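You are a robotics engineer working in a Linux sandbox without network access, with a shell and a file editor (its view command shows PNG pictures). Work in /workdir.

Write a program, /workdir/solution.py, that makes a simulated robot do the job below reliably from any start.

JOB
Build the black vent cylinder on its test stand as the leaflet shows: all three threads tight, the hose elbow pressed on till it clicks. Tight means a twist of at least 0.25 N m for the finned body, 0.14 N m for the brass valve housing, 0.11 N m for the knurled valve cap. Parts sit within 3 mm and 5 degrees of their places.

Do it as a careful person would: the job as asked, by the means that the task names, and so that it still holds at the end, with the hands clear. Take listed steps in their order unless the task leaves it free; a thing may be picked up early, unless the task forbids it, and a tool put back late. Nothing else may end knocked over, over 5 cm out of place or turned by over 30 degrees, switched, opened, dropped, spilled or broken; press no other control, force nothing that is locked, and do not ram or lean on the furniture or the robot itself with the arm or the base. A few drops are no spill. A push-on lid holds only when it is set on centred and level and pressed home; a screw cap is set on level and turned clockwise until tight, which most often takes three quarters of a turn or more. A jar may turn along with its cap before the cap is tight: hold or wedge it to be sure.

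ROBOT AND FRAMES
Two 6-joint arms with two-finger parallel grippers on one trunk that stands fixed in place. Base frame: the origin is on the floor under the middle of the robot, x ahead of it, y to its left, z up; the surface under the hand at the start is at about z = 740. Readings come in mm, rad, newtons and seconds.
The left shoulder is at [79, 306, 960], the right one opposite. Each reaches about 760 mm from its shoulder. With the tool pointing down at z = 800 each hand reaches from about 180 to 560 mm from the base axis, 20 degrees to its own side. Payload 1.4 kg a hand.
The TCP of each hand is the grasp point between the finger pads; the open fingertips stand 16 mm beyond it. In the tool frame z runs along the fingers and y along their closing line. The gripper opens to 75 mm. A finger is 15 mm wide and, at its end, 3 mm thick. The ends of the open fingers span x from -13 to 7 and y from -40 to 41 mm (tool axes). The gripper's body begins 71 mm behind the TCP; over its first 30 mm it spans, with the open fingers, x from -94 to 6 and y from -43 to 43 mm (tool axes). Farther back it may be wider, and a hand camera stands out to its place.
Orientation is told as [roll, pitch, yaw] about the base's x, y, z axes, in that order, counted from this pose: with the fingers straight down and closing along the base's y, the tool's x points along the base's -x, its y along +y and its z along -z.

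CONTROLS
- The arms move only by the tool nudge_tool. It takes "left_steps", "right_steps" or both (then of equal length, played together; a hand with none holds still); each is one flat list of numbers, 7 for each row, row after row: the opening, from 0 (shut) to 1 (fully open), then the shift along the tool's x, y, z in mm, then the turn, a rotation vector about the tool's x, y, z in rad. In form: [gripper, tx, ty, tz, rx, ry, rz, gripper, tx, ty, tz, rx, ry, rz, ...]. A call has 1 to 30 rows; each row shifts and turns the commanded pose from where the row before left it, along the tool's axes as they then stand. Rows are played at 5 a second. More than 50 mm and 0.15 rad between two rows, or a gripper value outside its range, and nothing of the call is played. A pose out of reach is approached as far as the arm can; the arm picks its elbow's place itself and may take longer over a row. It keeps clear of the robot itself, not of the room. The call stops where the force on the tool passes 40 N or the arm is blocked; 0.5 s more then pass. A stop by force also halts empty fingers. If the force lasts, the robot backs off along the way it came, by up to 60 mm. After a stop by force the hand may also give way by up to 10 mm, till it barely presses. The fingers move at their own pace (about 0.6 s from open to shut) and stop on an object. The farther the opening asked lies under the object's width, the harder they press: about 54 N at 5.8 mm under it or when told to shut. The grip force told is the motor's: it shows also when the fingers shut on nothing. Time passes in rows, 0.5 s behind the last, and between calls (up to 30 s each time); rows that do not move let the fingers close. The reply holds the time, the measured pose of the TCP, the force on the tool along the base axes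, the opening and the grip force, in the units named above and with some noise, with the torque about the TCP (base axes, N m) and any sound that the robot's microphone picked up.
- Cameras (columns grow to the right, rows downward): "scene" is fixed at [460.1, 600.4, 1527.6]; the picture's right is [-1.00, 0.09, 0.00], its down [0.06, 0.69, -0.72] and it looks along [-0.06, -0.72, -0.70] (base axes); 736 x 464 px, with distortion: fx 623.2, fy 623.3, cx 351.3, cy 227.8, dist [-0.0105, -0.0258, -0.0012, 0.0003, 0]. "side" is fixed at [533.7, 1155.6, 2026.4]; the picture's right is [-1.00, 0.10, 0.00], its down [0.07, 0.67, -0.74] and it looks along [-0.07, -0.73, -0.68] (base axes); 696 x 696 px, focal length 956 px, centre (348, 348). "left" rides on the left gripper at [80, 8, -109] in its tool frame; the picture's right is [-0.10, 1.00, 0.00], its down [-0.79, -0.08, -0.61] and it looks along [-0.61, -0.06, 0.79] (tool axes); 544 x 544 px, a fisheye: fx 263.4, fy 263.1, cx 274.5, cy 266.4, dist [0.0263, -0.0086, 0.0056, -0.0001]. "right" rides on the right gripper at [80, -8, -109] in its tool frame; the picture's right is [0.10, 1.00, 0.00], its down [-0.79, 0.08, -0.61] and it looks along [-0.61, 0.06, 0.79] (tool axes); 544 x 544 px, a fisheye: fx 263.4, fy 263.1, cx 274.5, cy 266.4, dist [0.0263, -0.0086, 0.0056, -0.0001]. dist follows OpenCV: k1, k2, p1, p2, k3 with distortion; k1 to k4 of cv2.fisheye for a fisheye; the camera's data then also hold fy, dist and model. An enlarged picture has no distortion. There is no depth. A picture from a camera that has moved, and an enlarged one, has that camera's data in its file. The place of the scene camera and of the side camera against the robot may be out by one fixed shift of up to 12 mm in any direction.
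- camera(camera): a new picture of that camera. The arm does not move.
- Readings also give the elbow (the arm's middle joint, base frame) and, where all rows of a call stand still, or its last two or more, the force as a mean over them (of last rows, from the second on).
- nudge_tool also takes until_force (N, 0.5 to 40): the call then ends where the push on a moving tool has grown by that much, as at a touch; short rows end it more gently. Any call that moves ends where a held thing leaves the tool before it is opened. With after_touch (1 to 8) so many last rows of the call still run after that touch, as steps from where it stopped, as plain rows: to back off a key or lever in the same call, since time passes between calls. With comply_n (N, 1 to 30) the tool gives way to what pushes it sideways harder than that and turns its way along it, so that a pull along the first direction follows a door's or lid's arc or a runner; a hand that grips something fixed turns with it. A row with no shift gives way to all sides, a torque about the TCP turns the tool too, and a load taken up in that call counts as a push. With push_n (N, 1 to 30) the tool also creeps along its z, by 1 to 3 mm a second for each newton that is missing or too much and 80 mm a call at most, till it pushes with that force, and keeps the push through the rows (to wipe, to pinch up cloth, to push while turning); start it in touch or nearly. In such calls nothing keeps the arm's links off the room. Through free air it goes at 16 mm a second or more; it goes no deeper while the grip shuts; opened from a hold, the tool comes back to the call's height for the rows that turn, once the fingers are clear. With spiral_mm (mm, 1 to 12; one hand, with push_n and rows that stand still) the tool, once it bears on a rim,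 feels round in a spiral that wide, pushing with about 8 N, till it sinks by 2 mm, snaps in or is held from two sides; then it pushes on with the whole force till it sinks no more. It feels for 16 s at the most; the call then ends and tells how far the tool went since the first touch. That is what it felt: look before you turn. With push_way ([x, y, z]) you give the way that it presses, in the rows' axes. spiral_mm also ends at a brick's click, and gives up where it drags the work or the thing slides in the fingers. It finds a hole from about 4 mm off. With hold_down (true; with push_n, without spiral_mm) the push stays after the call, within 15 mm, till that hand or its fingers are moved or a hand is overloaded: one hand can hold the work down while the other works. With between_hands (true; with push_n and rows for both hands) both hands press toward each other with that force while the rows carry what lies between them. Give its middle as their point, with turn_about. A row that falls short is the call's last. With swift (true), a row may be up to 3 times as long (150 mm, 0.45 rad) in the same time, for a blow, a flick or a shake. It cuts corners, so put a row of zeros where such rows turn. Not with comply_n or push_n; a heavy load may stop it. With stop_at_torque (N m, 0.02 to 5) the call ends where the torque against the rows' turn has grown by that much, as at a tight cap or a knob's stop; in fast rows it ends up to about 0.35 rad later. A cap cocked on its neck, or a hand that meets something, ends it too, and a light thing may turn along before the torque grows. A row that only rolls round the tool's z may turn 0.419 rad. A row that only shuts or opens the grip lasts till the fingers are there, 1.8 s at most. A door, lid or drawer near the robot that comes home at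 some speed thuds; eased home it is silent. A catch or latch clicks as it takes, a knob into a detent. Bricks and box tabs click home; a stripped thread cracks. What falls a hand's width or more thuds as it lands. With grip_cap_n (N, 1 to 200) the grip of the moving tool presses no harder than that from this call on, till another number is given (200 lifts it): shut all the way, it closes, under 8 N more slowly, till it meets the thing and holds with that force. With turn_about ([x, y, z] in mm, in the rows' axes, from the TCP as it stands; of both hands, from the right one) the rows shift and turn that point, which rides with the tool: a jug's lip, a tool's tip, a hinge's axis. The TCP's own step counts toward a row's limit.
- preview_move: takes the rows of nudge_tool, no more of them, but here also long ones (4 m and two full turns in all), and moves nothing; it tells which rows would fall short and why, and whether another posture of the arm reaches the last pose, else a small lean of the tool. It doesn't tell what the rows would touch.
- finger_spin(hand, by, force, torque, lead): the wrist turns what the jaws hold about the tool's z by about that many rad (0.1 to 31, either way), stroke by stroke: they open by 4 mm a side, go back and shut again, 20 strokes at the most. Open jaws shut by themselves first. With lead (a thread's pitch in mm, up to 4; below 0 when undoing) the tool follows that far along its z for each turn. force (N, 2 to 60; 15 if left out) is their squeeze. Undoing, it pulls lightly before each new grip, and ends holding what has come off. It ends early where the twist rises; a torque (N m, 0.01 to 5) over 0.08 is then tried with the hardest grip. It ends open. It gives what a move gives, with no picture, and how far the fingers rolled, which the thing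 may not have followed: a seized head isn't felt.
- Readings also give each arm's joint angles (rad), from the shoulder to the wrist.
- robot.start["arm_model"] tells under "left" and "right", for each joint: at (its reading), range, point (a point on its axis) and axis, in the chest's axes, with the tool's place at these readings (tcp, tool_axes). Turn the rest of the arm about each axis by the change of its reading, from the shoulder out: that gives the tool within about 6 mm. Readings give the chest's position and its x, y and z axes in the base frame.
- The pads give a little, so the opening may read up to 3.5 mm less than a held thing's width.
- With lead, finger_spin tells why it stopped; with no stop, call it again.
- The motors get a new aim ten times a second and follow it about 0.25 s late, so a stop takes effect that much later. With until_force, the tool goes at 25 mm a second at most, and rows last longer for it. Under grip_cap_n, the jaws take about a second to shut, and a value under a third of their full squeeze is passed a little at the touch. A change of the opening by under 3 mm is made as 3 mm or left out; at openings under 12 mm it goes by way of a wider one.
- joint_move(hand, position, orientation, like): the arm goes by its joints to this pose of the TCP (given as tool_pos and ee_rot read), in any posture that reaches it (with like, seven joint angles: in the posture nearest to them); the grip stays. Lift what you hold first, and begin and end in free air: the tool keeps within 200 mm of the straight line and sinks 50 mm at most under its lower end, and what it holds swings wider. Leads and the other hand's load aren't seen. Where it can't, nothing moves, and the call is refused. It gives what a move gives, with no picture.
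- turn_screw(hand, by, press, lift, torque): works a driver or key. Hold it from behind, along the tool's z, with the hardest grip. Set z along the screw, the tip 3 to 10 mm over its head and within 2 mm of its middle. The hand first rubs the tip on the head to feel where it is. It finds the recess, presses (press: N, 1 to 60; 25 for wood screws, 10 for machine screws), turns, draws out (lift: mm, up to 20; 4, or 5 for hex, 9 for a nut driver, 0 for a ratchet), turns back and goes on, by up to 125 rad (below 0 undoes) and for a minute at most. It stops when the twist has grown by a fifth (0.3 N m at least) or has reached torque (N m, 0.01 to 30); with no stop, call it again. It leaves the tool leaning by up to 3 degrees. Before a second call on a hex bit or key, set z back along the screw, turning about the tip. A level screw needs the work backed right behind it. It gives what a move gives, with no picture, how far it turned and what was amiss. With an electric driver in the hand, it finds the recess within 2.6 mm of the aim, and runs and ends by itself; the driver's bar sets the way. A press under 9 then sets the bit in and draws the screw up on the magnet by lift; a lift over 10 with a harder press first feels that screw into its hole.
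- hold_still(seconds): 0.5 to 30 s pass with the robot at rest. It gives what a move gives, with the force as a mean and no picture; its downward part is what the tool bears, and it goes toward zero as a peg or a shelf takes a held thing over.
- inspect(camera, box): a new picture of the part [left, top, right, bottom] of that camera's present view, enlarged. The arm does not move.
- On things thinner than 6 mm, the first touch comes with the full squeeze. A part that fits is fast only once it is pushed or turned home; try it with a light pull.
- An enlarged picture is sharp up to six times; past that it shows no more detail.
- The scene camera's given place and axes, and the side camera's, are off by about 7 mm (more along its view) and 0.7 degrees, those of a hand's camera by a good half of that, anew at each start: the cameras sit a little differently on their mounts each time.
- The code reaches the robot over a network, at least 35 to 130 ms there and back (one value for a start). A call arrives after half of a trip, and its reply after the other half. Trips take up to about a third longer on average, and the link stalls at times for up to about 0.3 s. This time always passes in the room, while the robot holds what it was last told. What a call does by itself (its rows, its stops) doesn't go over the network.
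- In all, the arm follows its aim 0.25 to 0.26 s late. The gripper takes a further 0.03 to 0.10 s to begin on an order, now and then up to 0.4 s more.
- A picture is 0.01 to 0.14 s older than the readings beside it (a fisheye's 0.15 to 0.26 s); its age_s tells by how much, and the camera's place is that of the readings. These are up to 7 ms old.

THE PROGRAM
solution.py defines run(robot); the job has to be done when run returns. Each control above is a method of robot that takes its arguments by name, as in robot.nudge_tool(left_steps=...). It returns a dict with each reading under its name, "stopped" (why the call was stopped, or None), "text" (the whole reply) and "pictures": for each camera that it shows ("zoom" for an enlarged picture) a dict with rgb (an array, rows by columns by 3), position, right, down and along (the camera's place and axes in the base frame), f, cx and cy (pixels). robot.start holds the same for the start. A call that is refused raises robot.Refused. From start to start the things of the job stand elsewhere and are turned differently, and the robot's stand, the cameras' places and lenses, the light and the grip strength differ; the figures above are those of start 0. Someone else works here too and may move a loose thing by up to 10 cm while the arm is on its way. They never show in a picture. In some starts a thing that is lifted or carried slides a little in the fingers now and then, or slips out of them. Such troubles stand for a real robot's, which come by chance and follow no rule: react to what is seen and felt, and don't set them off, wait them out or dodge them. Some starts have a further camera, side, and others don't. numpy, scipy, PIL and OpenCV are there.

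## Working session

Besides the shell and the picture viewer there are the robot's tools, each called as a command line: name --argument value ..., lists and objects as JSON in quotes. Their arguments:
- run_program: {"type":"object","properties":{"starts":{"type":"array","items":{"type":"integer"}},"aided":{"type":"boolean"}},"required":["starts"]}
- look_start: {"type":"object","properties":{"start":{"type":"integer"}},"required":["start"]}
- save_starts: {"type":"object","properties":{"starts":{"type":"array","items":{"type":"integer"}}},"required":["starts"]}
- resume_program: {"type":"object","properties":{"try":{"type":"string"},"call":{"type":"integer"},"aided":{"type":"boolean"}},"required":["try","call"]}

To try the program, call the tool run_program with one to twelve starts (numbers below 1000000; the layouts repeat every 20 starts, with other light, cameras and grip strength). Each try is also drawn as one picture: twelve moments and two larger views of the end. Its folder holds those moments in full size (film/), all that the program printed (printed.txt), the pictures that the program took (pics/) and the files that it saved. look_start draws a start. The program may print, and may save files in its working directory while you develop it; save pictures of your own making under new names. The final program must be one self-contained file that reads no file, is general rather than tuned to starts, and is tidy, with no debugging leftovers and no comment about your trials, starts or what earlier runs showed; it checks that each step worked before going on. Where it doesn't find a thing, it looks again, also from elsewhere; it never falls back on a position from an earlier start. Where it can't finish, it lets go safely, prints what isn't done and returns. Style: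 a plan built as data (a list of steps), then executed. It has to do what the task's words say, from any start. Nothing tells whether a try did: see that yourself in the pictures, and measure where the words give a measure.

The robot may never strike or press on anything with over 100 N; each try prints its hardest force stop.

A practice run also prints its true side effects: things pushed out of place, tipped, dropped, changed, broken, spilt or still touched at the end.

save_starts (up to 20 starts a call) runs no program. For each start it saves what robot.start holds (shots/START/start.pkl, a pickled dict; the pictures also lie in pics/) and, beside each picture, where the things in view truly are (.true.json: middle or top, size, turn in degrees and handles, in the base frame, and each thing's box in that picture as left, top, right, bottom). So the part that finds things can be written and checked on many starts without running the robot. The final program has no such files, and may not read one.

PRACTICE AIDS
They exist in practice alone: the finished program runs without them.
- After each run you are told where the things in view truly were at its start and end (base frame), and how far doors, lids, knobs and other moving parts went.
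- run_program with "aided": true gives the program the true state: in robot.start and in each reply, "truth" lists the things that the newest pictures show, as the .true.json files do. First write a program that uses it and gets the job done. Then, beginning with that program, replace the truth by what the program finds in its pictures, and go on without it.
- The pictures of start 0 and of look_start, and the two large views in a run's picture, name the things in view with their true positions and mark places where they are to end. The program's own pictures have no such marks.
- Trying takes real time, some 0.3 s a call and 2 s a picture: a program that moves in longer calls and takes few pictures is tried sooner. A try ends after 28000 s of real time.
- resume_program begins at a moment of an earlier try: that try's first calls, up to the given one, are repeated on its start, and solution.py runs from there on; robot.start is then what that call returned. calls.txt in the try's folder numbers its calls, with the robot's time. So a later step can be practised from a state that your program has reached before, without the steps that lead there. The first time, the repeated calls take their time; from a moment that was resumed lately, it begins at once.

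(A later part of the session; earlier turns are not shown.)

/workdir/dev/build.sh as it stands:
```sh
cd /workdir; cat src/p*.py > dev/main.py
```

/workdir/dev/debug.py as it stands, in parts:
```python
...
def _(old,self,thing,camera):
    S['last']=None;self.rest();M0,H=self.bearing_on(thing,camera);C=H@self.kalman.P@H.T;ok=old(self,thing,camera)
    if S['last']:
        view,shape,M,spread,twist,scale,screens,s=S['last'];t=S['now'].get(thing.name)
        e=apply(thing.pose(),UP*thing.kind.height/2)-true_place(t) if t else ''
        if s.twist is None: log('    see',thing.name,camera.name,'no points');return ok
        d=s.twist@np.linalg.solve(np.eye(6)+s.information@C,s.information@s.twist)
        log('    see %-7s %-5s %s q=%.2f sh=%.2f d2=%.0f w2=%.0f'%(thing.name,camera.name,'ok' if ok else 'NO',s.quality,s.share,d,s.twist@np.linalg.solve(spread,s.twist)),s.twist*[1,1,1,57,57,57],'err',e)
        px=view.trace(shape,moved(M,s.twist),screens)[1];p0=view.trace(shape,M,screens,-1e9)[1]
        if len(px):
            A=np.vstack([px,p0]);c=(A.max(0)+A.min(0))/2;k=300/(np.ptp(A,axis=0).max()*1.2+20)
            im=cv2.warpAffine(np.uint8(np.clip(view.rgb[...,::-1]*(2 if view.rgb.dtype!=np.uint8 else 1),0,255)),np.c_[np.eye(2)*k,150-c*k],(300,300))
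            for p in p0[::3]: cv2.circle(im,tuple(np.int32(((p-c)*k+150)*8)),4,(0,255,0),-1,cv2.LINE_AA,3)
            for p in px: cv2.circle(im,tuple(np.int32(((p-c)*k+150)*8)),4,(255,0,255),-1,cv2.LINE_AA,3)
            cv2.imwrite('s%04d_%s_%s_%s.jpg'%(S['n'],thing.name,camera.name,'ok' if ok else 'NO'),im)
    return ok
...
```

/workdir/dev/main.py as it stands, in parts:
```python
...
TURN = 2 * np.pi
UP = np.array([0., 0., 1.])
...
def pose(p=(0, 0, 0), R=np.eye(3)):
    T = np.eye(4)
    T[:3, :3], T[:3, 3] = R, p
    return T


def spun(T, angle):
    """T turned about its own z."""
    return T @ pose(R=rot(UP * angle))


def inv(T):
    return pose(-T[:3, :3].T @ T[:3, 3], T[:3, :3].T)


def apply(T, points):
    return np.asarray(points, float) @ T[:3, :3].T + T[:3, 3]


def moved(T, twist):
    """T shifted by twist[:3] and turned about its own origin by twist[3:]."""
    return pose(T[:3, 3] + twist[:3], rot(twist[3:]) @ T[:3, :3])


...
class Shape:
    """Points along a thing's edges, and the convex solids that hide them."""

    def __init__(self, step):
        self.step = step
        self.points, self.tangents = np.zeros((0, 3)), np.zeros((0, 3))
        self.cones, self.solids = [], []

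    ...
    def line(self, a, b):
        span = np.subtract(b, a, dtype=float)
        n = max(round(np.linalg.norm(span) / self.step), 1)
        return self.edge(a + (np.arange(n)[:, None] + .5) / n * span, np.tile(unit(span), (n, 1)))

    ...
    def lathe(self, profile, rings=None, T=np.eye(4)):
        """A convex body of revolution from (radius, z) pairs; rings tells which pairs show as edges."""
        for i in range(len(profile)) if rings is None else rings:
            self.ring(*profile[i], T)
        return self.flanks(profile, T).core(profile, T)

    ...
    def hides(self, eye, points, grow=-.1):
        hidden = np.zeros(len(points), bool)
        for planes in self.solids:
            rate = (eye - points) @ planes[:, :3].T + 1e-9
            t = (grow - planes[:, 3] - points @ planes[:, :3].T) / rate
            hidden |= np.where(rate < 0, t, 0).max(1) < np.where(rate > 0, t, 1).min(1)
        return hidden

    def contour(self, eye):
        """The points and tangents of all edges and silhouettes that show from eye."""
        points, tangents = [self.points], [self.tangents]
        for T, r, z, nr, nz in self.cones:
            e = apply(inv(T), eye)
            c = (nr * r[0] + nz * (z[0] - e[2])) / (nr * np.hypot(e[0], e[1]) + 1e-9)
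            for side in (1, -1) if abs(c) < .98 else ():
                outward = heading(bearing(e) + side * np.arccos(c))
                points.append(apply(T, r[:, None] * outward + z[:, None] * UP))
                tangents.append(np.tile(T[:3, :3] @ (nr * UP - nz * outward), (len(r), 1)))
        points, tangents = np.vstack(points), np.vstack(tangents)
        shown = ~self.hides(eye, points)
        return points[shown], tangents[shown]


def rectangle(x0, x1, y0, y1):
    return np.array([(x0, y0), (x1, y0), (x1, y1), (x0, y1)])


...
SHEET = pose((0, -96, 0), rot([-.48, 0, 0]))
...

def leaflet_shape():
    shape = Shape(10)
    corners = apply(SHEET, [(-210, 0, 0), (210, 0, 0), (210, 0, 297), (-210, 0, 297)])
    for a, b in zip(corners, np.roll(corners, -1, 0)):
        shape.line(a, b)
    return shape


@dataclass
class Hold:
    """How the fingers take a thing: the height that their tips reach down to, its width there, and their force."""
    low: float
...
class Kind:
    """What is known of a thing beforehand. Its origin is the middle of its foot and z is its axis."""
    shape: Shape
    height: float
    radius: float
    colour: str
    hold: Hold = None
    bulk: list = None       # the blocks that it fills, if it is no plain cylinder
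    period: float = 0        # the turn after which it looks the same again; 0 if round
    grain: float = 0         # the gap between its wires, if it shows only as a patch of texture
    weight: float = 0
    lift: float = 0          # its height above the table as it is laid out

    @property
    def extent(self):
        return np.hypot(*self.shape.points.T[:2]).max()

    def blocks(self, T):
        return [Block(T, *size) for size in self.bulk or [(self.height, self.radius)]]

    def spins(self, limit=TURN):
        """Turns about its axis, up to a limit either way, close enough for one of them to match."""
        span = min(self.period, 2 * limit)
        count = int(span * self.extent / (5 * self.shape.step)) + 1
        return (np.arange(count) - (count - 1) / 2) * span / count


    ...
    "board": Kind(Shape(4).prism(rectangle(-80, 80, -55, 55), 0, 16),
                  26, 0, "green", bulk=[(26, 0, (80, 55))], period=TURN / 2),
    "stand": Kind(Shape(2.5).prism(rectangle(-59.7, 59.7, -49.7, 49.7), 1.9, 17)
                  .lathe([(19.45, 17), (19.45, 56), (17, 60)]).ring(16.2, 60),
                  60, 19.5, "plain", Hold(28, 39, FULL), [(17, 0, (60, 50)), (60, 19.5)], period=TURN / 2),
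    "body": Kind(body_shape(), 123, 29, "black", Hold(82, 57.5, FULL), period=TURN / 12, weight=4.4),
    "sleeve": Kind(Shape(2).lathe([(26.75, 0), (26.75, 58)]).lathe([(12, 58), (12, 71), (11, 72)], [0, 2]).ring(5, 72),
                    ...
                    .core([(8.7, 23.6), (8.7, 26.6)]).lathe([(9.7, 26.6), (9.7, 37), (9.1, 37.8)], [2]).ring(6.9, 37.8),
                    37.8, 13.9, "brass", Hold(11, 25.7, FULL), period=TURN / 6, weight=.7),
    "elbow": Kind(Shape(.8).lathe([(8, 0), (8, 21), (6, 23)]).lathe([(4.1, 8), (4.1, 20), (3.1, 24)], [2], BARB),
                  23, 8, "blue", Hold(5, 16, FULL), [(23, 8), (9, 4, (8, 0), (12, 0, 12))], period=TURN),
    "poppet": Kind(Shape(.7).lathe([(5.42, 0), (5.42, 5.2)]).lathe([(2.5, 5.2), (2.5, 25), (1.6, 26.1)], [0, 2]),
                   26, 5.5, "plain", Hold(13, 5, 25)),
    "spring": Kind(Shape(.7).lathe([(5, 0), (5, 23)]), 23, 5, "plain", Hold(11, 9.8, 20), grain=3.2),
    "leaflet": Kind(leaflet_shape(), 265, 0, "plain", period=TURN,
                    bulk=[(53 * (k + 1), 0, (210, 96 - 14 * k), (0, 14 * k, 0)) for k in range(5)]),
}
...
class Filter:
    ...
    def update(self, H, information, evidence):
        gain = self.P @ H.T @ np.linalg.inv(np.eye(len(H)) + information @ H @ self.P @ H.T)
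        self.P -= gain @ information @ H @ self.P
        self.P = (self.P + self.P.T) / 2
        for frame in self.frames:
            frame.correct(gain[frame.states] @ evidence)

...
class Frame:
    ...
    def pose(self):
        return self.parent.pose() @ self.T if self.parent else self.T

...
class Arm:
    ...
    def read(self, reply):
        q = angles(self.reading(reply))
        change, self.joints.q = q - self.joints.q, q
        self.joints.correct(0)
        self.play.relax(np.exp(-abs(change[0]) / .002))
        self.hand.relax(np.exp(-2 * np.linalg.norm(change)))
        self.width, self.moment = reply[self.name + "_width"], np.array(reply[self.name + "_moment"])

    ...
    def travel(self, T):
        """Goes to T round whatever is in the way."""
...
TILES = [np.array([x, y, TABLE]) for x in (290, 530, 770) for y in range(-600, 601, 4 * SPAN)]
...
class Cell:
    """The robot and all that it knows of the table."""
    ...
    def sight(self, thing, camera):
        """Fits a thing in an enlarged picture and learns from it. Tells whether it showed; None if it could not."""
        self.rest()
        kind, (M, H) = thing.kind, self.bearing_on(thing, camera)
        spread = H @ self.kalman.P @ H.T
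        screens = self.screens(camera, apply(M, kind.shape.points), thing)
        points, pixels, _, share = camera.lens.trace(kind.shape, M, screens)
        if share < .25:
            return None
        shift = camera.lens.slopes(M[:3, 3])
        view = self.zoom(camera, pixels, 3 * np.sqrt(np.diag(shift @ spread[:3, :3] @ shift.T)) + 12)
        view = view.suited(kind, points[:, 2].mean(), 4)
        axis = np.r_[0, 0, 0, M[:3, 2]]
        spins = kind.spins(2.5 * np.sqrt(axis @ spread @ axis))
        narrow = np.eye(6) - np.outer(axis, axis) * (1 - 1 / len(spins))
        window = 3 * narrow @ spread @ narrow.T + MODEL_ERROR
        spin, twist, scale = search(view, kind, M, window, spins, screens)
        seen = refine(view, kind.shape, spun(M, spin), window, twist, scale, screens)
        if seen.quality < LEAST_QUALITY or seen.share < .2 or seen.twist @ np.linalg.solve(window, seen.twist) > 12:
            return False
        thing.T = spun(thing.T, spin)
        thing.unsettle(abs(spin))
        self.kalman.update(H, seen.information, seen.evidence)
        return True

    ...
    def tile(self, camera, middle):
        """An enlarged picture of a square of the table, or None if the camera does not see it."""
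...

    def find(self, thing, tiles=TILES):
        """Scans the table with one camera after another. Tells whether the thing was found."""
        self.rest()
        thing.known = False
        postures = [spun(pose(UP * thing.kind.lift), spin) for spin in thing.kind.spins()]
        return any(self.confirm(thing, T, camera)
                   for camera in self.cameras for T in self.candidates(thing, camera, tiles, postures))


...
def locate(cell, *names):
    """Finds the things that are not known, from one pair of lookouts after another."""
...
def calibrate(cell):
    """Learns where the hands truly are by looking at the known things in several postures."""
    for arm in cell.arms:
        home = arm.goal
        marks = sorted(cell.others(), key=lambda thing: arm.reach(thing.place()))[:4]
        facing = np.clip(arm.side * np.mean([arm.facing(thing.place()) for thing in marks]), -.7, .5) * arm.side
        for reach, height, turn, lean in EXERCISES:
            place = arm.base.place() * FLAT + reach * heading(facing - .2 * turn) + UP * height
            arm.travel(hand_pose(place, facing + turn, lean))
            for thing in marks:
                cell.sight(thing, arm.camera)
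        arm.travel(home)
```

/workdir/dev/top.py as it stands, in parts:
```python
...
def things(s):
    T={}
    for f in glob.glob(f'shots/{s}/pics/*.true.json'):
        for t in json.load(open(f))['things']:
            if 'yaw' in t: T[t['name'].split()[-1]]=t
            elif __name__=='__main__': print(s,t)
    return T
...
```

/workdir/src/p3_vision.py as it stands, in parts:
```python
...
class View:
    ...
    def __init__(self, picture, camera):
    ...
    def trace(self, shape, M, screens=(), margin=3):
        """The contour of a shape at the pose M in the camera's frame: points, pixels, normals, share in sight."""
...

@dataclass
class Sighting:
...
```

View /workdir/tmp/a.png

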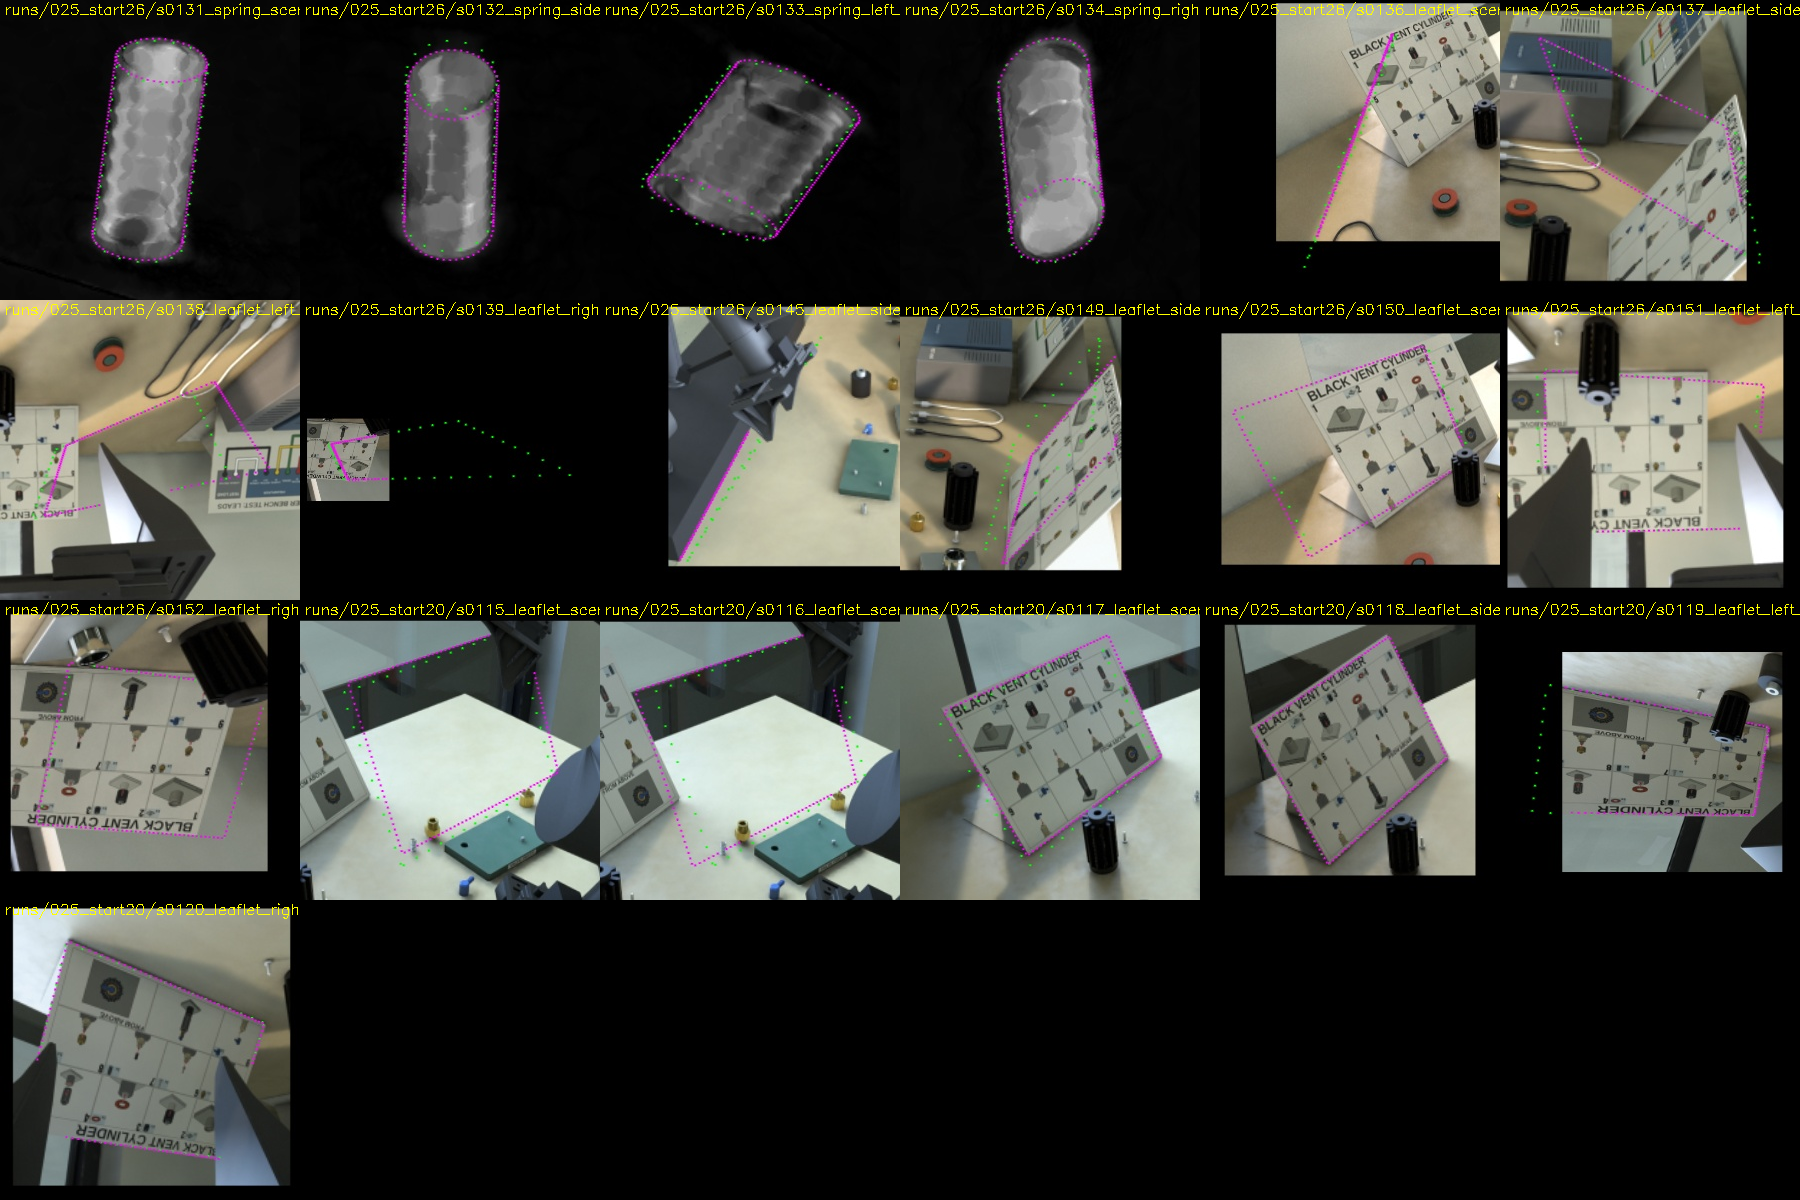

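```bash
cd /workdir; cat > dev/ed.py <<'E'
import glob
def sub(old,new,count=1):
    hits=[f for f in sorted(glob.glob('/workdir/src/p*.py')) if old in open(f).read()]
    n=sum(open(f).read().count(old) for f in hits)
    assert n>=1 and (count==0 or n==count),('matches',n,old[:70])
    for f in hits:
        s=open(f).read().replace(old,new);open(f,'w').write(s)
def cut(start,end,new):
    hits=[f for f in sorted(glob.glob('/workdir/src/p*.py')) if start in open(f).read()]
    assert len(hits)==1,(hits,start);s=open(hits[0]).read();assert s.count(start)==1,start;a=s.index(start);b=s.index(end,a+1) if end else len(s)
    open(hits[0],'w').write(s[:a]+new+s[b:])
E
cd dev; python3 - <<'E'
from ed import *
sub('''    def __init__(self, step):
        self.step = step
''','''    def __init__(self, step, outline_only=False):
        self.step, self.outline_only = step, outline_only
''')
sub('''        shown = ~self.hides(eye, points)
''','''        shown = ~self.hides(eye, points)
        if self.outline_only:
            shown &= ~self.hides(2 * points - eye, points)
''')
sub('"spring": Kind(Shape(.7).lathe([(5, 0), (5, 23)]), 23, 5,','"spring": Kind(Shape(.7, outline_only=True).lathe([(4.9, .1), (4.9, 22.9)]),\n                   23, 5,')
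sub("    grain: float = 0 ","    views: int = 1           # how many turns within the period have to be tried\n    grain: float = 0 ")
sub("count = int(span * self.extent / (5 * self.shape.step)) + 1","count = int(np.ceil(self.views * span / self.period)) if span else 1")
sub("(80, 55))], period=TURN / 2","(80, 55))], period=TURN / 2, views=18")
sub("(60, 19.5)], period=TURN / 2","(60, 19.5)], period=TURN / 2, views=18")
sub("period=TURN / 12,","period=TURN / 12, views=4,")
sub("period=TURN / 6,","period=TURN / 6, views=5,")
sub("(12, 0, 12))], period=TURN","(12, 0, 12))], period=TURN, views=16")
sub('"plain", period=TURN,\n','"plain", period=TURN, views=60,\n')
cut("def leaflet_shape","@dataclass",'''def leaflet_shape():
    """The edges of the sheet and of the dark picture on it."""
    shape = Shape(8)
    for box in ((-210, 210, 0, 297), (116, 189, 8, 74)):
        corners = apply(SHEET, [(x, 0, z) for x, z in rectangle(*box)])
        for a, b in zip(corners, np.roll(corners, -1, 0)):
            shape.line(a, b)
    return shape


''')
sub('''        self.kalman.update(H, seen.information, seen.evidence)
''','''        doubt = np.repeat([.0005 * M[2, 3] + .1 * kind.shape.step + .05 * np.linalg.norm(seen.twist[:3]),
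                           .002 + .1 * np.linalg.norm(seen.twist[3:])], 3)
        damping = np.linalg.inv(np.eye(6) + seen.information * doubt ** 2)
        self.kalman.update(H, damping @ seen.information, damping @ seen.evidence)
''')
sub('''    def find(self, thing, tiles=TILES):''','''    def find(self, thing, tiles=TILES, postures=None):''')
sub("postures = [spun(pose(UP","postures = postures or [spun(pose(UP")
sub('''        arm.travel(home)

''','''        arm.travel(home)


def survey(cell):
    locate(cell, "washer", "board", "stand", "body", "sleeve")
    leaflet = cell.things["leaflet"]
    cell.find(leaflet, [tile for tile in TILES if tile[0] > 700],
              [spun(pose(), spin - TURN / 4) for spin in leaflet.kind.spins(1.1)])
    calibrate(cell)
    locate(cell, "cap", "housing", "elbow", "poppet", "spring")

''')
s=open('debug.py').read()
s=s.replace("        px=view.trace(","""        S.setdefault('rec',[]).append(dict(n=S['n'],thing=thing.name,cam=camera.name,q={a.name:a.joints.q for a in self.arms},M=moved(M,s.twist),I=s.information,quality=s.quality,truth=t,ok=ok,T=thing.pose(),mount=S.setdefault('m'+camera.name,M0c)))
        px=view.trace(""").replace("S['last']=None;","S['last']=None;M0c=camera.T;")
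open('debug.py','w').write(s)
E
cd ..; cat > solution.py <<'E'
import sys;sys.path.insert(0,'/workdir/dev')
from debug import *
def run(robot):
    cell=Cell(robot)
    try: survey(cell)
    except Trouble as e: print(e)
    pickle.dump(S['rec'],open('rec.pkl','wb'))
    print([c.name for c in cell.cameras],'cpu %.0f'%time.process_time())
E
sh dev/build.sh; python3 -c "
import cv2;a=cv2.imread('tmp/leaf.png');print(a.shape);cv2.imwrite('tmp/a.png',cv2.resize(a,None,fx=840/a.shape[1],fy=840/a.shape[1],interpolation=cv2.INTER_AREA))"; cat dev/leaf.py | head -20
```

```text
(1450, 1400, 3)
import json,cv2,numpy as np
d='runs/002_start0/pics/'
# mosaic in common pinhole f=3000
F=3000;W=1400;H=1450;CX=1720;CY=1120
out=np.zeros((H,W,3),np.uint8)
for i in range(1,7):
    im=cv2.imread(d+'%03d_zoom.png'%i);j=json.load(open(d+'%03d_zoom.json'%i))
    s=F/j['f'];M=np.array([[s,0,CX-s*j['cx']],[0,s,CY-s*j['cy']]])
    w=cv2.warpAffine(im,M,(W,H),flags=cv2.INTER_CUBIC);m=cv2.warpAffine(np.ones(im.shape[:2],np.uint8)*255,M,(W,H))>254
    m=cv2.erode(m.astype(np.uint8),np.ones((5,5)))>0
    out[m]=w[m]
cv2.imwrite('tmp/leaf.png',out)
```

View /workdir/tmp/a.png

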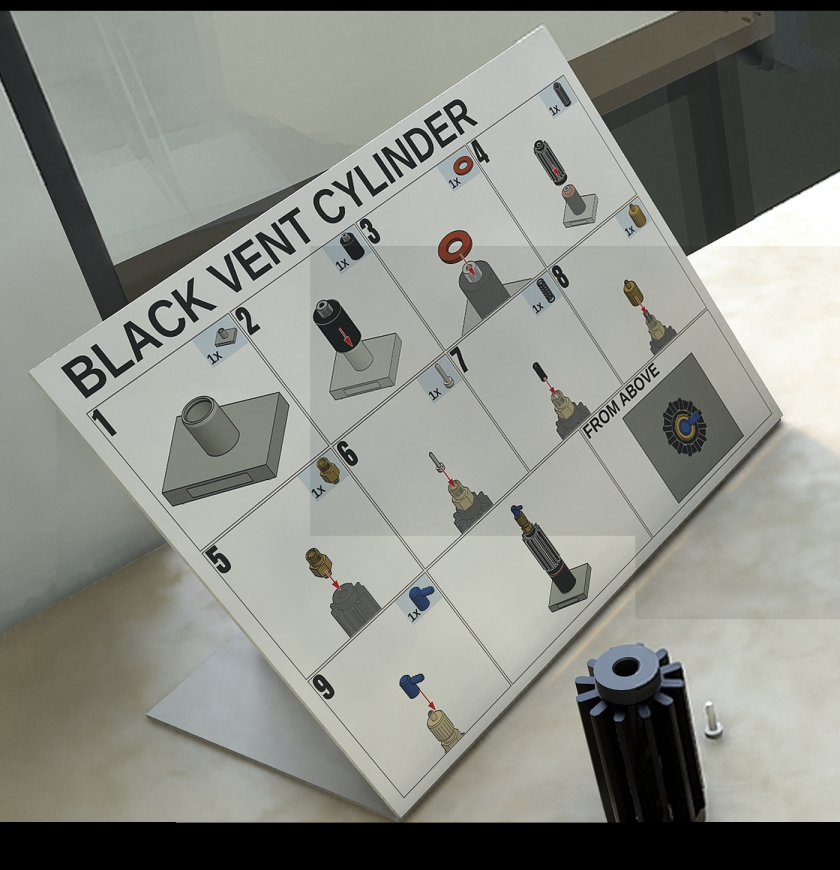

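```bash
cd /workdir; python3 -c "
import cv2,numpy as np
H=cv2.getPerspectiveTransform(np.float32([[402,821],[782,415],[545,26],[31,372]]),np.float32([[-210,0],[210,0],[210,297],[-210,297]]))
print(cv2.perspectiveTransform(np.float32([[[679,503],[743,435],[691,353],[622,417],[202,550],[308,680],[87,411],[404,797],[233,311],[360,220],[470,142]]]),H).round())"
```

```text
[[[  85.   11.]
  [ 167.   11.]
  [ 167.   78.]
  [  85.   79.]
  [-200.  182.]
  [-200.   94.]
  [-200.  268.]
  [-200.    9.]
  [ -99.  267.]
  [   3.  267.]
  [ 104.  267.]]]
```

```bash
cd /workdir; sed -i 's/(116, 189, 8, 74)/(85, 167, 11, 78)/' src/p2_parts.py; sh dev/build.sh
```

```text
(no output)
```

run_program --starts '[20,31,32,33,34,35,38,39]' --aided true

```text
start 20: the program ran to its end; ended at 80 s after 117 calls; force stops 0; side effects: none; picture: runs/026_start20/film.png
truly, at the start (base frame, mm): vent test stand middle [360.0, -54.0, 770.0], turned 165.0 degrees; vent sleeve middle [518.0, 75.0, 776.0], turned 121.0 degrees; sealing washer middle [644.0, 138.0, 764.0], turned 157.0 degrees; valve poppet middle [588.0, -150.0, 753.0], turned -18.0 degrees; valve spring middle [457.0, -296.0, 751.0], turned -20.0 degrees; finned body middle [617.0, -85.0, 801.0], turned 22.0 degrees; brass valve housing middle [427.0, -336.0, 759.0], turned -100.0 degrees; knurled valve cap middle [254.0, -459.0, 757.0], turned 27.0 degrees; hose elbow middle [365.0, -198.0, 751.0], turned -123.0 degrees; valve parts board middle [311.0, -318.0, 753.0], turned -135.0 degrees
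truly, at the end (base frame, mm): vent test stand middle [360.0, -54.0, 770.0], turned 165.0 degrees; vent sleeve middle [518.0, 75.0, 776.0], turned 121.0 degrees; sealing washer middle [644.0, 138.0, 764.0], turned 157.0 degrees; valve poppet middle [588.0, -150.0, 753.0], turned -18.0 degrees; valve spring middle [457.0, -296.0, 751.0], turned -20.0 degrees; finned body middle [617.0, -85.0, 801.0], turned 22.0 degrees; brass valve housing middle [427.0, -336.0, 759.0], turned -100.0 degrees; knurled valve cap middle [254.0, -459.0, 757.0], turned 27.0 degrees; hose elbow middle [365.0, -198.0, 751.0], turned -123.0 degrees; valve parts board middle [311.0, -318.0, 753.0], turned -135.0 degrees
['scene', 'side', 'left', 'right'] cpu 13

start 31: the program ran to its end; ended at 82 s after 109 calls; force stops 0; side effects: none; picture: runs/026_start31/film.png
truly, at the start (base frame, mm): vent test stand middle [484.0, 294.0, 770.0], turned -103.0 degrees; vent sleeve middle [417.0, 512.0, 776.0], turned 56.0 degrees; sealing washer middle [301.0, 598.0, 764.0], turned -167.0 degrees; valve poppet middle [492.0, 393.0, 753.0], turned 28.0 degrees; valve spring middle [559.0, 142.0, 751.0], turned -151.0 degrees; finned body middle [288.0, 411.0, 801.0], turned 70.0 degrees; brass valve housing middle [546.0, 480.0, 759.0], turned -163.0 degrees; knurled valve cap middle [323.0, 161.0, 757.0], turned -137.0 degrees; hose elbow middle [554.0, 79.0, 751.0], turned 117.0 degrees; washer rest middle [301.0, 598.0, 753.0], turned -77.0 degrees; valve parts board middle [445.0, 95.0, 753.0], turned -90.0 degrees; black coax plug middle [419.0, 797.0, 747.0], turned -90.0 degrees
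truly, at the end (base frame, mm): vent test stand middle [484.0, 294.0, 770.0], turned -103.0 degrees; vent sleeve middle [417.0, 512.0, 776.0], turned 56.0 degrees; sealing washer middle [301.0, 598.0, 764.0], turned -167.0 degrees; valve poppet middle [492.0, 393.0, 753.0], turned 28.0 degrees; valve spring middle [559.0, 142.0, 751.0], turned -151.0 degrees; finned body middle [288.0, 411.0, 801.0], turned 70.0 degrees; brass valve housing middle [546.0, 480.0, 759.0], turned -163.0 degrees; knurled valve cap middle [323.0, 161.0, 757.0], turned -137.0 degrees; hose elbow middle [554.0, 79.0, 751.0], turned 117.0 degrees; valve parts board middle [445.0, 95.0, 753.0], turned -90.0 degrees; washer rest middle [301.0, 598.0, 753.0], turned -77.0 degrees
['scene', 'side', 'left', 'right'] cpu 12

start 32: the program ran to its end; ended at 84 s after 117 calls; force stops 0; side effects: none; picture: runs/026_start32/film.png
truly, at the start (base frame, mm): vent test stand middle [557.0, 191.0, 770.0], turned -121.0 degrees; vent sleeve middle [407.0, 338.0, 776.0], turned -32.0 degrees; sealing washer middle [418.0, 463.0, 764.0], turned -166.0 degrees; valve poppet middle [381.0, 127.0, 753.0], turned -100.0 degrees; valve spring middle [413.0, 69.0, 751.0], turned 89.0 degrees; finned body middle [580.0, 437.0, 801.0], turned -49.0 degrees; brass valve housing middle [618.0, 11.0, 759.0], turned -54.0 degrees; knurled valve cap middle [411.0, 218.0, 757.0], turned 88.0 degrees; hose elbow middle [549.0, -176.0, 751.0], turned 15.0 degrees; valve parts board middle [495.0, -55.0, 753.0], turned -90.0 degrees; washer rest middle [418.0, 463.0, 753.0], turned -76.0 degrees
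truly, at the end (base frame, mm): vent test stand middle [557.0, 191.0, 770.0], turned -121.0 degrees; vent sleeve middle [407.0, 338.0, 776.0], turned -32.0 degrees; sealing washer middle [418.0, 463.0, 764.0], turned -166.0 degrees; valve poppet middle [381.0, 127.0, 753.0], turned -100.0 degrees; valve spring middle [413.0, 69.0, 751.0], turned 89.0 degrees; finned body middle [580.0, 437.0, 801.0], turned -49.0 degrees; brass valve housing middle [618.0, 11.0, 759.0], turned -54.0 degrees; knurled valve cap middle [411.0, 218.0, 757.0], turned 88.0 degrees; hose elbow middle [549.0, -176.0, 751.0], turned 15.0 degrees; washer rest middle [418.0, 463.0, 753.0], turned -76.0 degrees; valve parts board middle [495.0, -55.0, 753.0], turned -90.0 degrees
['scene', 'side', 'left', 'right'] cpu 12

start 33: the program ran to its end; ended at 111 s after 195 calls; force stops 0; side effects: none; picture: runs/026_start33/film.png
truly, at the start (base frame, mm): vent test stand middle [531.0, 7.0, 770.0], turned 8.0 degrees; vent sleeve middle [498.0, 188.0, 776.0], turned 76.0 degrees; sealing washer middle [448.0, 326.0, 764.0], turned 143.0 degrees; valve poppet middle [636.0, -331.0, 753.0], turned 103.0 degrees; valve spring middle [443.0, -145.0, 751.0], turned 160.0 degrees; finned body middle [619.0, 210.0, 801.0], turned 95.0 degrees; brass valve housing middle [644.0, -114.0, 759.0], turned 17.0 degrees; knurled valve cap middle [421.0, 94.0, 757.0], turned -105.0 degrees; hose elbow middle [431.0, -282.0, 751.0], turned -23.0 degrees; washer rest middle [448.0, 326.0, 753.0], turned -127.0 degrees; black coax plug middle [519.0, 497.0, 747.0], turned -90.0 degrees; black coax plug middle [519.0, 553.0, 747.0], turned -90.0 degrees; white coax plug middle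 [520.0, 587.0, 747.0], turned -90.0 degrees; white coax plug middle [520.0, 643.0, 747.0], turned -90.0 degrees; black coax lead middle [635.0, 524.0, 743.0]
truly, at the end (base frame, mm): vent test stand middle [531.0, 7.0, 770.0], turned 8.0 degrees; vent sleeve middle [498.0, 188.0, 776.0], turned 76.0 degrees; sealing washer middle [448.0, 326.0, 764.0], turned 143.0 degrees; valve poppet middle [636.0, -331.0, 753.0], turned 103.0 degrees; valve spring middle [443.0, -145.0, 751.0], turned 160.0 degrees; finned body middle [619.0, 210.0, 801.0], turned 95.0 degrees; brass valve housing middle [644.0, -114.0, 759.0], turned 17.0 degrees; knurled valve cap middle [421.0, 94.0, 757.0], turned -105.0 degrees; hose elbow middle [431.0, -282.0, 751.0], turned -23.0 degrees; washer rest middle [448.0, 326.0, 753.0], turned -127.0 degrees; black coax plug middle [519.0, 497.0, 747.0], turned -90.0 degrees; black coax plug middle [519.0, 553.0, 747.0], turned -90.0 degrees; white coax plug middle [520.0, 587.0, 747.0], turned -90.0 degrees
['scene', 'side', 'left', 'right'] cpu 20

start 34: the program ran to its end; ended at 78 s after 123 calls; force stops 0; side effects: none; picture: runs/026_start34/film.png
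truly, at the start (base frame, mm): vent test stand middle [442.0, 287.0, 770.0], turned 177.0 degrees; vent sleeve middle [254.0, 401.0, 776.0], turned 92.0 degrees; sealing washer middle [445.0, 504.0, 764.0], turned 145.0 degrees; valve poppet middle [325.0, 102.0, 753.0], turned -110.0 degrees; valve spring middle [365.0, 212.0, 751.0], turned 152.0 degrees; finned body middle [518.0, 409.0, 801.0], turned 156.0 degrees; brass valve housing middle [594.0, -91.0, 759.0], turned -50.0 degrees; knurled valve cap middle [544.0, 207.0, 757.0], turned 23.0 degrees; hose elbow middle [419.0, -127.0, 751.0], turned 53.0 degrees; valve parts board middle [445.0, -5.0, 753.0], turned -90.0 degrees; washer rest middle [445.0, 504.0, 753.0], turned -125.0 degrees
truly, at the end (base frame, mm): vent test stand middle [442.0, 287.0, 770.0], turned 177.0 degrees; vent sleeve middle [254.0, 401.0, 776.0], turned 92.0 degrees; sealing washer middle [445.0, 504.0, 764.0], turned 145.0 degrees; valve poppet middle [325.0, 102.0, 753.0], turned -110.0 degrees; valve spring middle [365.0, 212.0, 751.0], turned 152.0 degrees; finned body middle [518.0, 409.0, 801.0], turned 156.0 degrees; brass valve housing middle [594.0, -91.0, 759.0], turned -50.0 degrees; knurled valve cap middle [544.0, 207.0, 757.0], turned 23.0 degrees; hose elbow middle [419.0, -127.0, 751.0], turned 53.0 degrees; washer rest middle [445.0, 504.0, 753.0], turned -125.0 degrees
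['scene', 'side', 'left', 'right'] cpu 13

start 35: the program ran to its end; ended at 86 s after 140 calls; force stops 0; side effects: none; picture: runs/026_start35/film.png
truly, at the start (base frame, mm): vent test stand middle [655.0, 74.0, 770.0], turned 5.0 degrees; vent sleeve middle [479.0, 87.0, 776.0], turned -162.0 degrees; sealing washer middle [430.0, 436.0, 764.0], turned -176.0 degrees; valve poppet middle [424.0, 104.0, 753.0], turned 12.0 degrees; valve spring middle [524.0, -225.0, 751.0], turned -120.0 degrees; finned body middle [564.0, 258.0, 801.0], turned 16.0 degrees; brass valve housing middle [625.0, 170.0, 759.0], turned 60.0 degrees; knurled valve cap middle [553.0, 164.0, 757.0], turned -52.0 degrees; hose elbow middle [562.0, -228.0, 751.0], turned -33.0 degrees; washer rest middle [430.0, 436.0, 753.0], turned -86.0 degrees; valve parts board middle [545.0, -105.0, 753.0], turned -90.0 degrees; black coax plug middle [520.0, 597.0, 747.0], turned -90.0 degrees; black coax plug middle [520.0, 653.0, 747.0], turned -90.0 degrees; white coax plug middle [520.0, 687.0, 747.0], turned -90.0 degrees; white coax plug middle [520.0, 743.0, 747.0], turned -90.0 degrees
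truly, at the end (base frame, mm): vent test stand middle [655.0, 74.0, 770.0], turned 5.0 degrees; vent sleeve middle [479.0, 87.0, 776.0], turned -162.0 degrees; sealing washer middle [430.0, 436.0, 764.0], turned -176.0 degrees; valve poppet middle [424.0, 104.0, 753.0], turned 12.0 degrees; valve spring middle [524.0, -225.0, 751.0], turned -120.0 degrees; finned body middle [564.0, 258.0, 801.0], turned 16.0 degrees; brass valve housing middle [625.0, 170.0, 759.0], turned 60.0 degrees; knurled valve cap middle [553.0, 164.0, 757.0], turned -52.0 degrees; hose elbow middle [562.0, -228.0, 751.0], turned -33.0 degrees; washer rest middle [430.0, 436.0, 753.0], turned -86.0 degrees; valve parts board middle [545.0, -105.0, 753.0], turned -90.0 degrees
['scene', 'side', 'left', 'right'] cpu 19

start 38: the program ran to its end; ended at 96 s after 142 calls; force stops 0; side effects: none; picture: runs/026_start38/film.png
truly, at the start (base frame, mm): vent test stand middle [560.0, 209.0, 770.0], turned -95.0 degrees; vent sleeve middle [389.0, 134.0, 776.0], turned 127.0 degrees; sealing washer middle [540.0, 328.0, 764.0], turned 150.0 degrees; valve poppet middle [463.0, 35.0, 753.0], turned -34.0 degrees; valve spring middle [425.0, -100.0, 751.0], turned -10.0 degrees; finned body middle [331.0, 277.0, 801.0], turned -115.0 degrees; brass valve housing middle [695.0, -38.0, 759.0], turned 30.0 degrees; knurled valve cap middle [485.0, -228.0, 757.0], turned -27.0 degrees; hose elbow middle [646.0, -189.0, 751.0], turned -150.0 degrees; black coax plug middle [519.0, 597.0, 747.0], turned -90.0 degrees; black coax plug middle [519.0, 653.0, 747.0], turned -90.0 degrees; washer rest middle [540.0, 328.0, 753.0], turned -120.0 degrees; white coax plug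 middle [519.0, 687.0, 747.0], turned -90.0 degrees
truly, at the end (base frame, mm): vent test stand middle [560.0, 209.0, 770.0], turned -95.0 degrees; vent sleeve middle [389.0, 134.0, 776.0], turned 127.0 degrees; sealing washer middle [540.0, 328.0, 764.0], turned 150.0 degrees; valve poppet middle [463.0, 35.0, 753.0], turned -34.0 degrees; valve spring middle [425.0, -100.0, 751.0], turned -10.0 degrees; finned body middle [331.0, 277.0, 801.0], turned -115.0 degrees; brass valve housing middle [695.0, -38.0, 759.0], turned 30.0 degrees; knurled valve cap middle [485.0, -228.0, 757.0], turned -27.0 degrees; hose elbow middle [646.0, -189.0, 751.0], turned -150.0 degrees; washer rest middle [540.0, 328.0, 753.0], turned -120.0 degrees; valve parts board middle [545.0, -105.0, 753.0], turned -90.0 degrees
['scene', 'side', 'left', 'right'] cpu 15

start 39: the program ran to its end; ended at 92 s after 132 calls; force stops 0; side effects: none; picture: runs/026_start39/film.png
truly, at the start (base frame, mm): vent test stand middle [508.0, -124.0, 770.0], turned -80.0 degrees; vent sleeve middle [319.0, -347.0, 776.0], turned 100.0 degrees; sealing washer middle [466.0, 42.0, 764.0], turned -158.0 degrees; valve poppet middle [532.0, -518.0, 753.0], turned -5.0 degrees; valve spring middle [452.0, -310.0, 751.0], turned 55.0 degrees; finned body middle [328.0, 124.0, 801.0], turned -142.0 degrees; brass valve housing middle [530.0, -278.0, 759.0], turned 67.0 degrees; knurled valve cap middle [416.0, -231.0, 757.0], turned -168.0 degrees; hose elbow middle [328.0, -532.0, 751.0], turned 92.0 degrees; washer rest middle [466.0, 42.0, 753.0], turned -68.0 degrees; black coax plug middle [419.0, 197.0, 747.0], turned -90.0 degrees; black coax plug middle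 [419.0, 253.0, 747.0], turned -90.0 degrees; white coax plug middle [419.0, 287.0, 747.0], turned -90.0 degrees; valve parts board middle [445.0, -505.0, 753.0], turned -90.0 degrees; black coax lead middle [535.0, 225.0, 743.0]; white coax plug middle [419.0, 343.0, 747.0], turned -90.0 degrees
truly, at the end (base frame, mm): vent test stand middle [508.0, -124.0, 770.0], turned -80.0 degrees; vent sleeve middle [319.0, -347.0, 776.0], turned 100.0 degrees; sealing washer middle [466.0, 42.0, 764.0], turned -158.0 degrees; valve poppet middle [532.0, -518.0, 753.0], turned -5.0 degrees; valve spring middle [452.0, -310.0, 751.0], turned 55.0 degrees; finned body middle [328.0, 124.0, 801.0], turned -142.0 degrees; brass valve housing middle [530.0, -278.0, 759.0], turned 67.0 degrees; knurled valve cap middle [416.0, -231.0, 757.0], turned -168.0 degrees; hose elbow middle [328.0, -532.0, 751.0], turned 92.0 degrees; white coax plug middle [419.0, 343.0, 747.0], turned -90.0 degrees; white coax plug middle [419.0, 287.0, 747.0], turned -90.0 degrees; black coax plug middle [419.0, 253.0, 747.0], turned -90.0 degrees; test load middle [510.0, 430.0, 791.0], turned -90.0 degrees; black coax plug middle [419.0, 197.0, 747.0], turned -90.0 degrees; valve parts board middle [445.0, -505.0, 753.0], turned -90.0 degrees; white coax lead middle [535.0, 315.0, 743.0]
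['scene', 'side', 'left', 'right'] cpu 16
```

```bash
cd /workdir; for d in runs/026_*; do echo $d $(grep -c ' ok ' $d/log.txt) ok $(grep -c ' NO ' $d/log.txt) no; grep -E "FIND" $d/log.txt | sed -E 's/.*FIND (...)\w* (.)\w* .*err (.*) cpu.*/\1\2\3/; s/ +/ /g; s/\[ /[/; s/ -?0\.[0-9]? ?\]/]/' | tr '\n' ' '; echo; done
```

```text
runs/026_start20 74 ok 0 no
wasT[6.6 2.] boaT[1.5 -0.1] staT[2.9 -1.3] bodT[3.3 0.1] sleT[2.8 0.2] leaT? capT[-0. 0.8] houT[0.3 -0.5] elbT[0.4 0.7] popT[1.1 0.3] sprT[0.8 0.4] 
runs/026_start31 59 ok 9 no
wasT[-6.4 -0.6] boaT[-11.4 -6.] staT[-8. -1.1] bodT[-7.4 1.5] sleT[-6.9 -0.4] leaT? capT[-12.5 -1.7] houT[-8.5 -4.1] elbT[-12.8 -4.3] popT[-9.5 -3.5] sprT[-12.3 -4.4] 
runs/026_start32 73 ok 0 no
wasT[-0.1 2.] boaT[1.4 1.6] staT[0.8 0.2] bodT[-0.1 0.1] sleT[0.1 0.5] leaT? capT[4.1 0.8] houT[4.5 0.9] elbT[3.9 0.6] popT[4.4 0.4] sprT[4.2 0.3] 
runs/026_start33 61 ok 22 no
wasT[-1.7 -8.8] boaT[-10.3 -8.4] staT[-9.7 -4.7] bodT[-10.5 -3.1] sleT[-10.3 -4.4] leaT? capT[-3.4 5.1] houT[-2.5 5.9] elbT[-2.3 4.1] popT[-2.4 5.3] sprF? sprT[-2.5 4.] 
runs/026_start34 70 ok 6 no
wasT[-0.7 0.2] boaT[0.1 -2.2] staT[0.8 -2.6] bodT[-0.3 -1.9] sleT[-0.2 -1.7] leaT? capT[-3.2 -3.8] houT[-4.9 -3.3] elbT[-4.7 -2.6] popT[-3.7 -1.8] sprT[-3.1 -1.9] 
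runs/026_start35 77 ok 1 no
wasT[2. 2.2] boaT[2.6 1.6] staT[3.5 2.] bodT[3.1 2.4] sleT[3.2 2.3] leaT? capT[7. 0.5] houT[6.7 0.1] elbT[6.1 -0.] popT[6.6 0.2] sprT[5.9 -0.4] 
runs/026_start38 75 ok 6 no
wasT[-2.2 -4.4] boaT[-3.7 -3.2] staT[-2.2 -3.1] bodT[-2.7 -3.] sleT[-3.2 -3.2] leaT? capT[-9.8 -2.9] houT[-8.8 -3.2] elbT[-9.7 -3.4] popT[-9.1 -2.7] sprT[-9.7 -2.3] 
runs/026_start39 75 ok 9 no
wasT[6.3 0.1] boaT[5.9 -0.] staT[6.5 1.6] bodT[6.9 1.4] sleT[6.3 0.7] leaT? capT[3.8 0.1] houT[3.8 -0.1] elbT[3.7 -0.4] popT[3.9 -0.3] sprT[3.5 -0.5] 
```

```bash
cd /workdir; for s in 31 33 34 38 39; do echo $s; grep -E " NO |FIND leaf" runs/026_start$s/log.txt | grep -v "see leaflet" | sed 's/ err.*//' | tr -s ' '; done
```

```text
31
 7 8 see washer left NO q=0.22 sh=1.00 d2=1 w2=1 [-7.9 21.7 12.3 -3.7 0.1 -0.4]
 25 8 FIND leaflet True [712.7 466. 740. ]
 28 18 see body left NO q=0.35 sh=1.00 d2=4 w2=1 [ 2.4 -5.2 -1.1 0.1 0.4 -0.5]
 57 46 see body right NO q=0.48 sh=1.00 d2=50 w2=19 [-8.6 0.1 1.6 1.8 0.2 0.7]
 60 51 see board right NO q=0.82 sh=0.88 d2=28 w2=12 [-13.3 -7.1 9.5 0.2 0.6 0.8]
 63 51 see sleeve right NO q=0.88 sh=1.00 d2=36 w2=19 [ 1. -0.1 11.9 -0.4 1.1 1.2]
 72 63 see body right NO q=0.29 sh=1.00 d2=6 w2=2 [-0.1 2.5 -0. 0.1 0. 0.4]
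 73 63 see sleeve right NO q=0.86 sh=1.00 d2=55 w2=22 [2.5 4.8 0.7 0.6 0.1 1.9]
 102 75 see elbow right NO q=0.42 sh=1.00 d2=5 w2=5 [ 2.6 -5.2 3. 0.6 -0.7 0.1]
 109 75 see spring right NO q=0.38 sh=1.00 d2=5 w2=2 [-0.3 -4.4 0.3 0.2 -0.1 -0.1]
33
 19 6 see body right NO q=0.22 sh=1.00 d2=5 w2=2 [ 2.7 2.4 -1.4 -0.1 -0. 0.8]
 23 6 see sleeve right NO q=0.40 sh=1.00 d2=3 w2=2 [ 1.1 -1.6 2.4 0.6 -0.3 -0.2]
 27 6 FIND leaflet True [858. 59.3 740. ]
 33 18 see body left NO q=0.63 sh=1.00 d2=11 w2=14 [ 0.9 -1.5 3.7 1. -1.5 1.1]
 45 31 see body left NO q=0.65 sh=1.00 d2=9 w2=12 [ 1. -1.7 1.5 0.9 -1.7 0.3]
 62 48 see sleeve right NO q=0.87 sh=0.86 d2=53 w2=27 [ 0.1 -6.1 6.9 2.6 0.6 0.6]
 66 53 see stand right NO q=0.74 sh=0.91 d2=57 w2=22 [-0.6 -6.6 3.3 1. 1.3 1.9]
 67 53 see sleeve right NO q=0.32 sh=0.44 d2=8 w2=4 [ 1.9 -6.2 3. 1. -0.1 -0.4]
 68 53 see washer right NO q=0.82 sh=1.00 d2=30 w2=24 [ 2.6 -6.2 1.9 0.3 1.6 2.2]
 73 60 see sleeve right NO q=0.15 sh=1.00 d2=7 w2=2 [-1.1 -2.7 0.8 -0.1 -0.1 -0.4]
 74 60 see washer right NO q=0.10 sh=1.00 d2=0 w2=0 [-0.2 0.3 0.3 -0.1 0. 0.1]
 79 65 see sleeve right NO q=0.86 sh=1.00 d2=102 w2=50 [-1.7 -7.7 3.8 2.7 -0.4 1.2]
 80 65 see washer right NO q=0.83 sh=1.00 d2=84 w2=46 [-2.1 -7.3 4.5 2.8 -0.4 1.3]
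 108 78 see cap right NO q=0.75 sh=1.00 d2=48 w2=41 [ 1. 5.8 0. 3.2 -0. 0.6]
 112 78 see housing right NO q=0.67 sh=1.00 d2=19 w2=20 [ 3. -7.5 2.9 1.8 0.7 0.8]
 115 78 see elbow right NO q=0.41 sh=1.00 d2=16 w2=16 [ 3.7 -1.1 11.1 -0.4 -0.4 1.1]
 120 78 see spring scene NO q=0.06 sh=0.62 d2=1 w2=0 [-0.6 1.5 -1.1 0. 0. -0. ]
 154 78 see spring left NO q=0.10 sh=0.63 d2=1 w2=0 [-0.5 -0.6 -1.6 0. -0. -0. ]
 155 78 see spring left NO q=0.03 sh=0.59 d2=0 w2=0 [-0.4 0.1 0.2 -0. 0. 0. ]
 156 78 see spring left NO q=0.25 sh=1.00 d2=1 w2=0 [-0.8 0.9 2.4 0. -0. -0.1]
 172 78 see spring right NO q=0.41 sh=1.00 d2=3 w2=1 [-3.2 -1.2 1.2 0.1 0. -0. ]
 173 78 see spring right NO q=0.71 sh=1.00 d2=13 w2=13 [-3.7 -0.1 -4.9 1. 0.6 1.2]
 174 78 see spring right NO q=0.33 sh=1.00 d2=0 w2=0 [-2.2 -1.2 3.1 0.1 0.1 0.1]
34
 31 7 FIND leaflet True [726.9 384.7 740. ]
38
 13 6 see stand side NO q=0.34 sh=0.44 d2=1 w2=1 [ 1.6 -0.2 1.8 0.4 -0.1 -0. ]
 17 6 see body side NO q=0.13 sh=0.57 d2=0 w2=0 [0.3 0.4 1.7 0.2 0.1 0.1]
 26 6 FIND leaflet True [847.5 66.1 740. ]
 119 80 see spring scene NO q=0.26 sh=1.00 d2=0 w2=1 [ 0.8 0.9 -1. -0.1 -0.2 0.2]
 120 80 see spring scene NO q=0.23 sh=1.00 d2=1 w2=0 [ 1.6 0.3 -0.3 0. 0. -0. ]
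 121 80 see spring scene NO q=0.27 sh=1.00 d2=1 w2=1 [ 0.5 1.3 -1.2 -0.1 -0.2 0.1]
 140 80 see spring scene NO q=0.06 sh=0.66 d2=1 w2=0 [ 0.9 -0. 0.1 0. -0. 0. ]
39
 38 7 FIND leaflet True [ 721.7 -215. 740. ]
```

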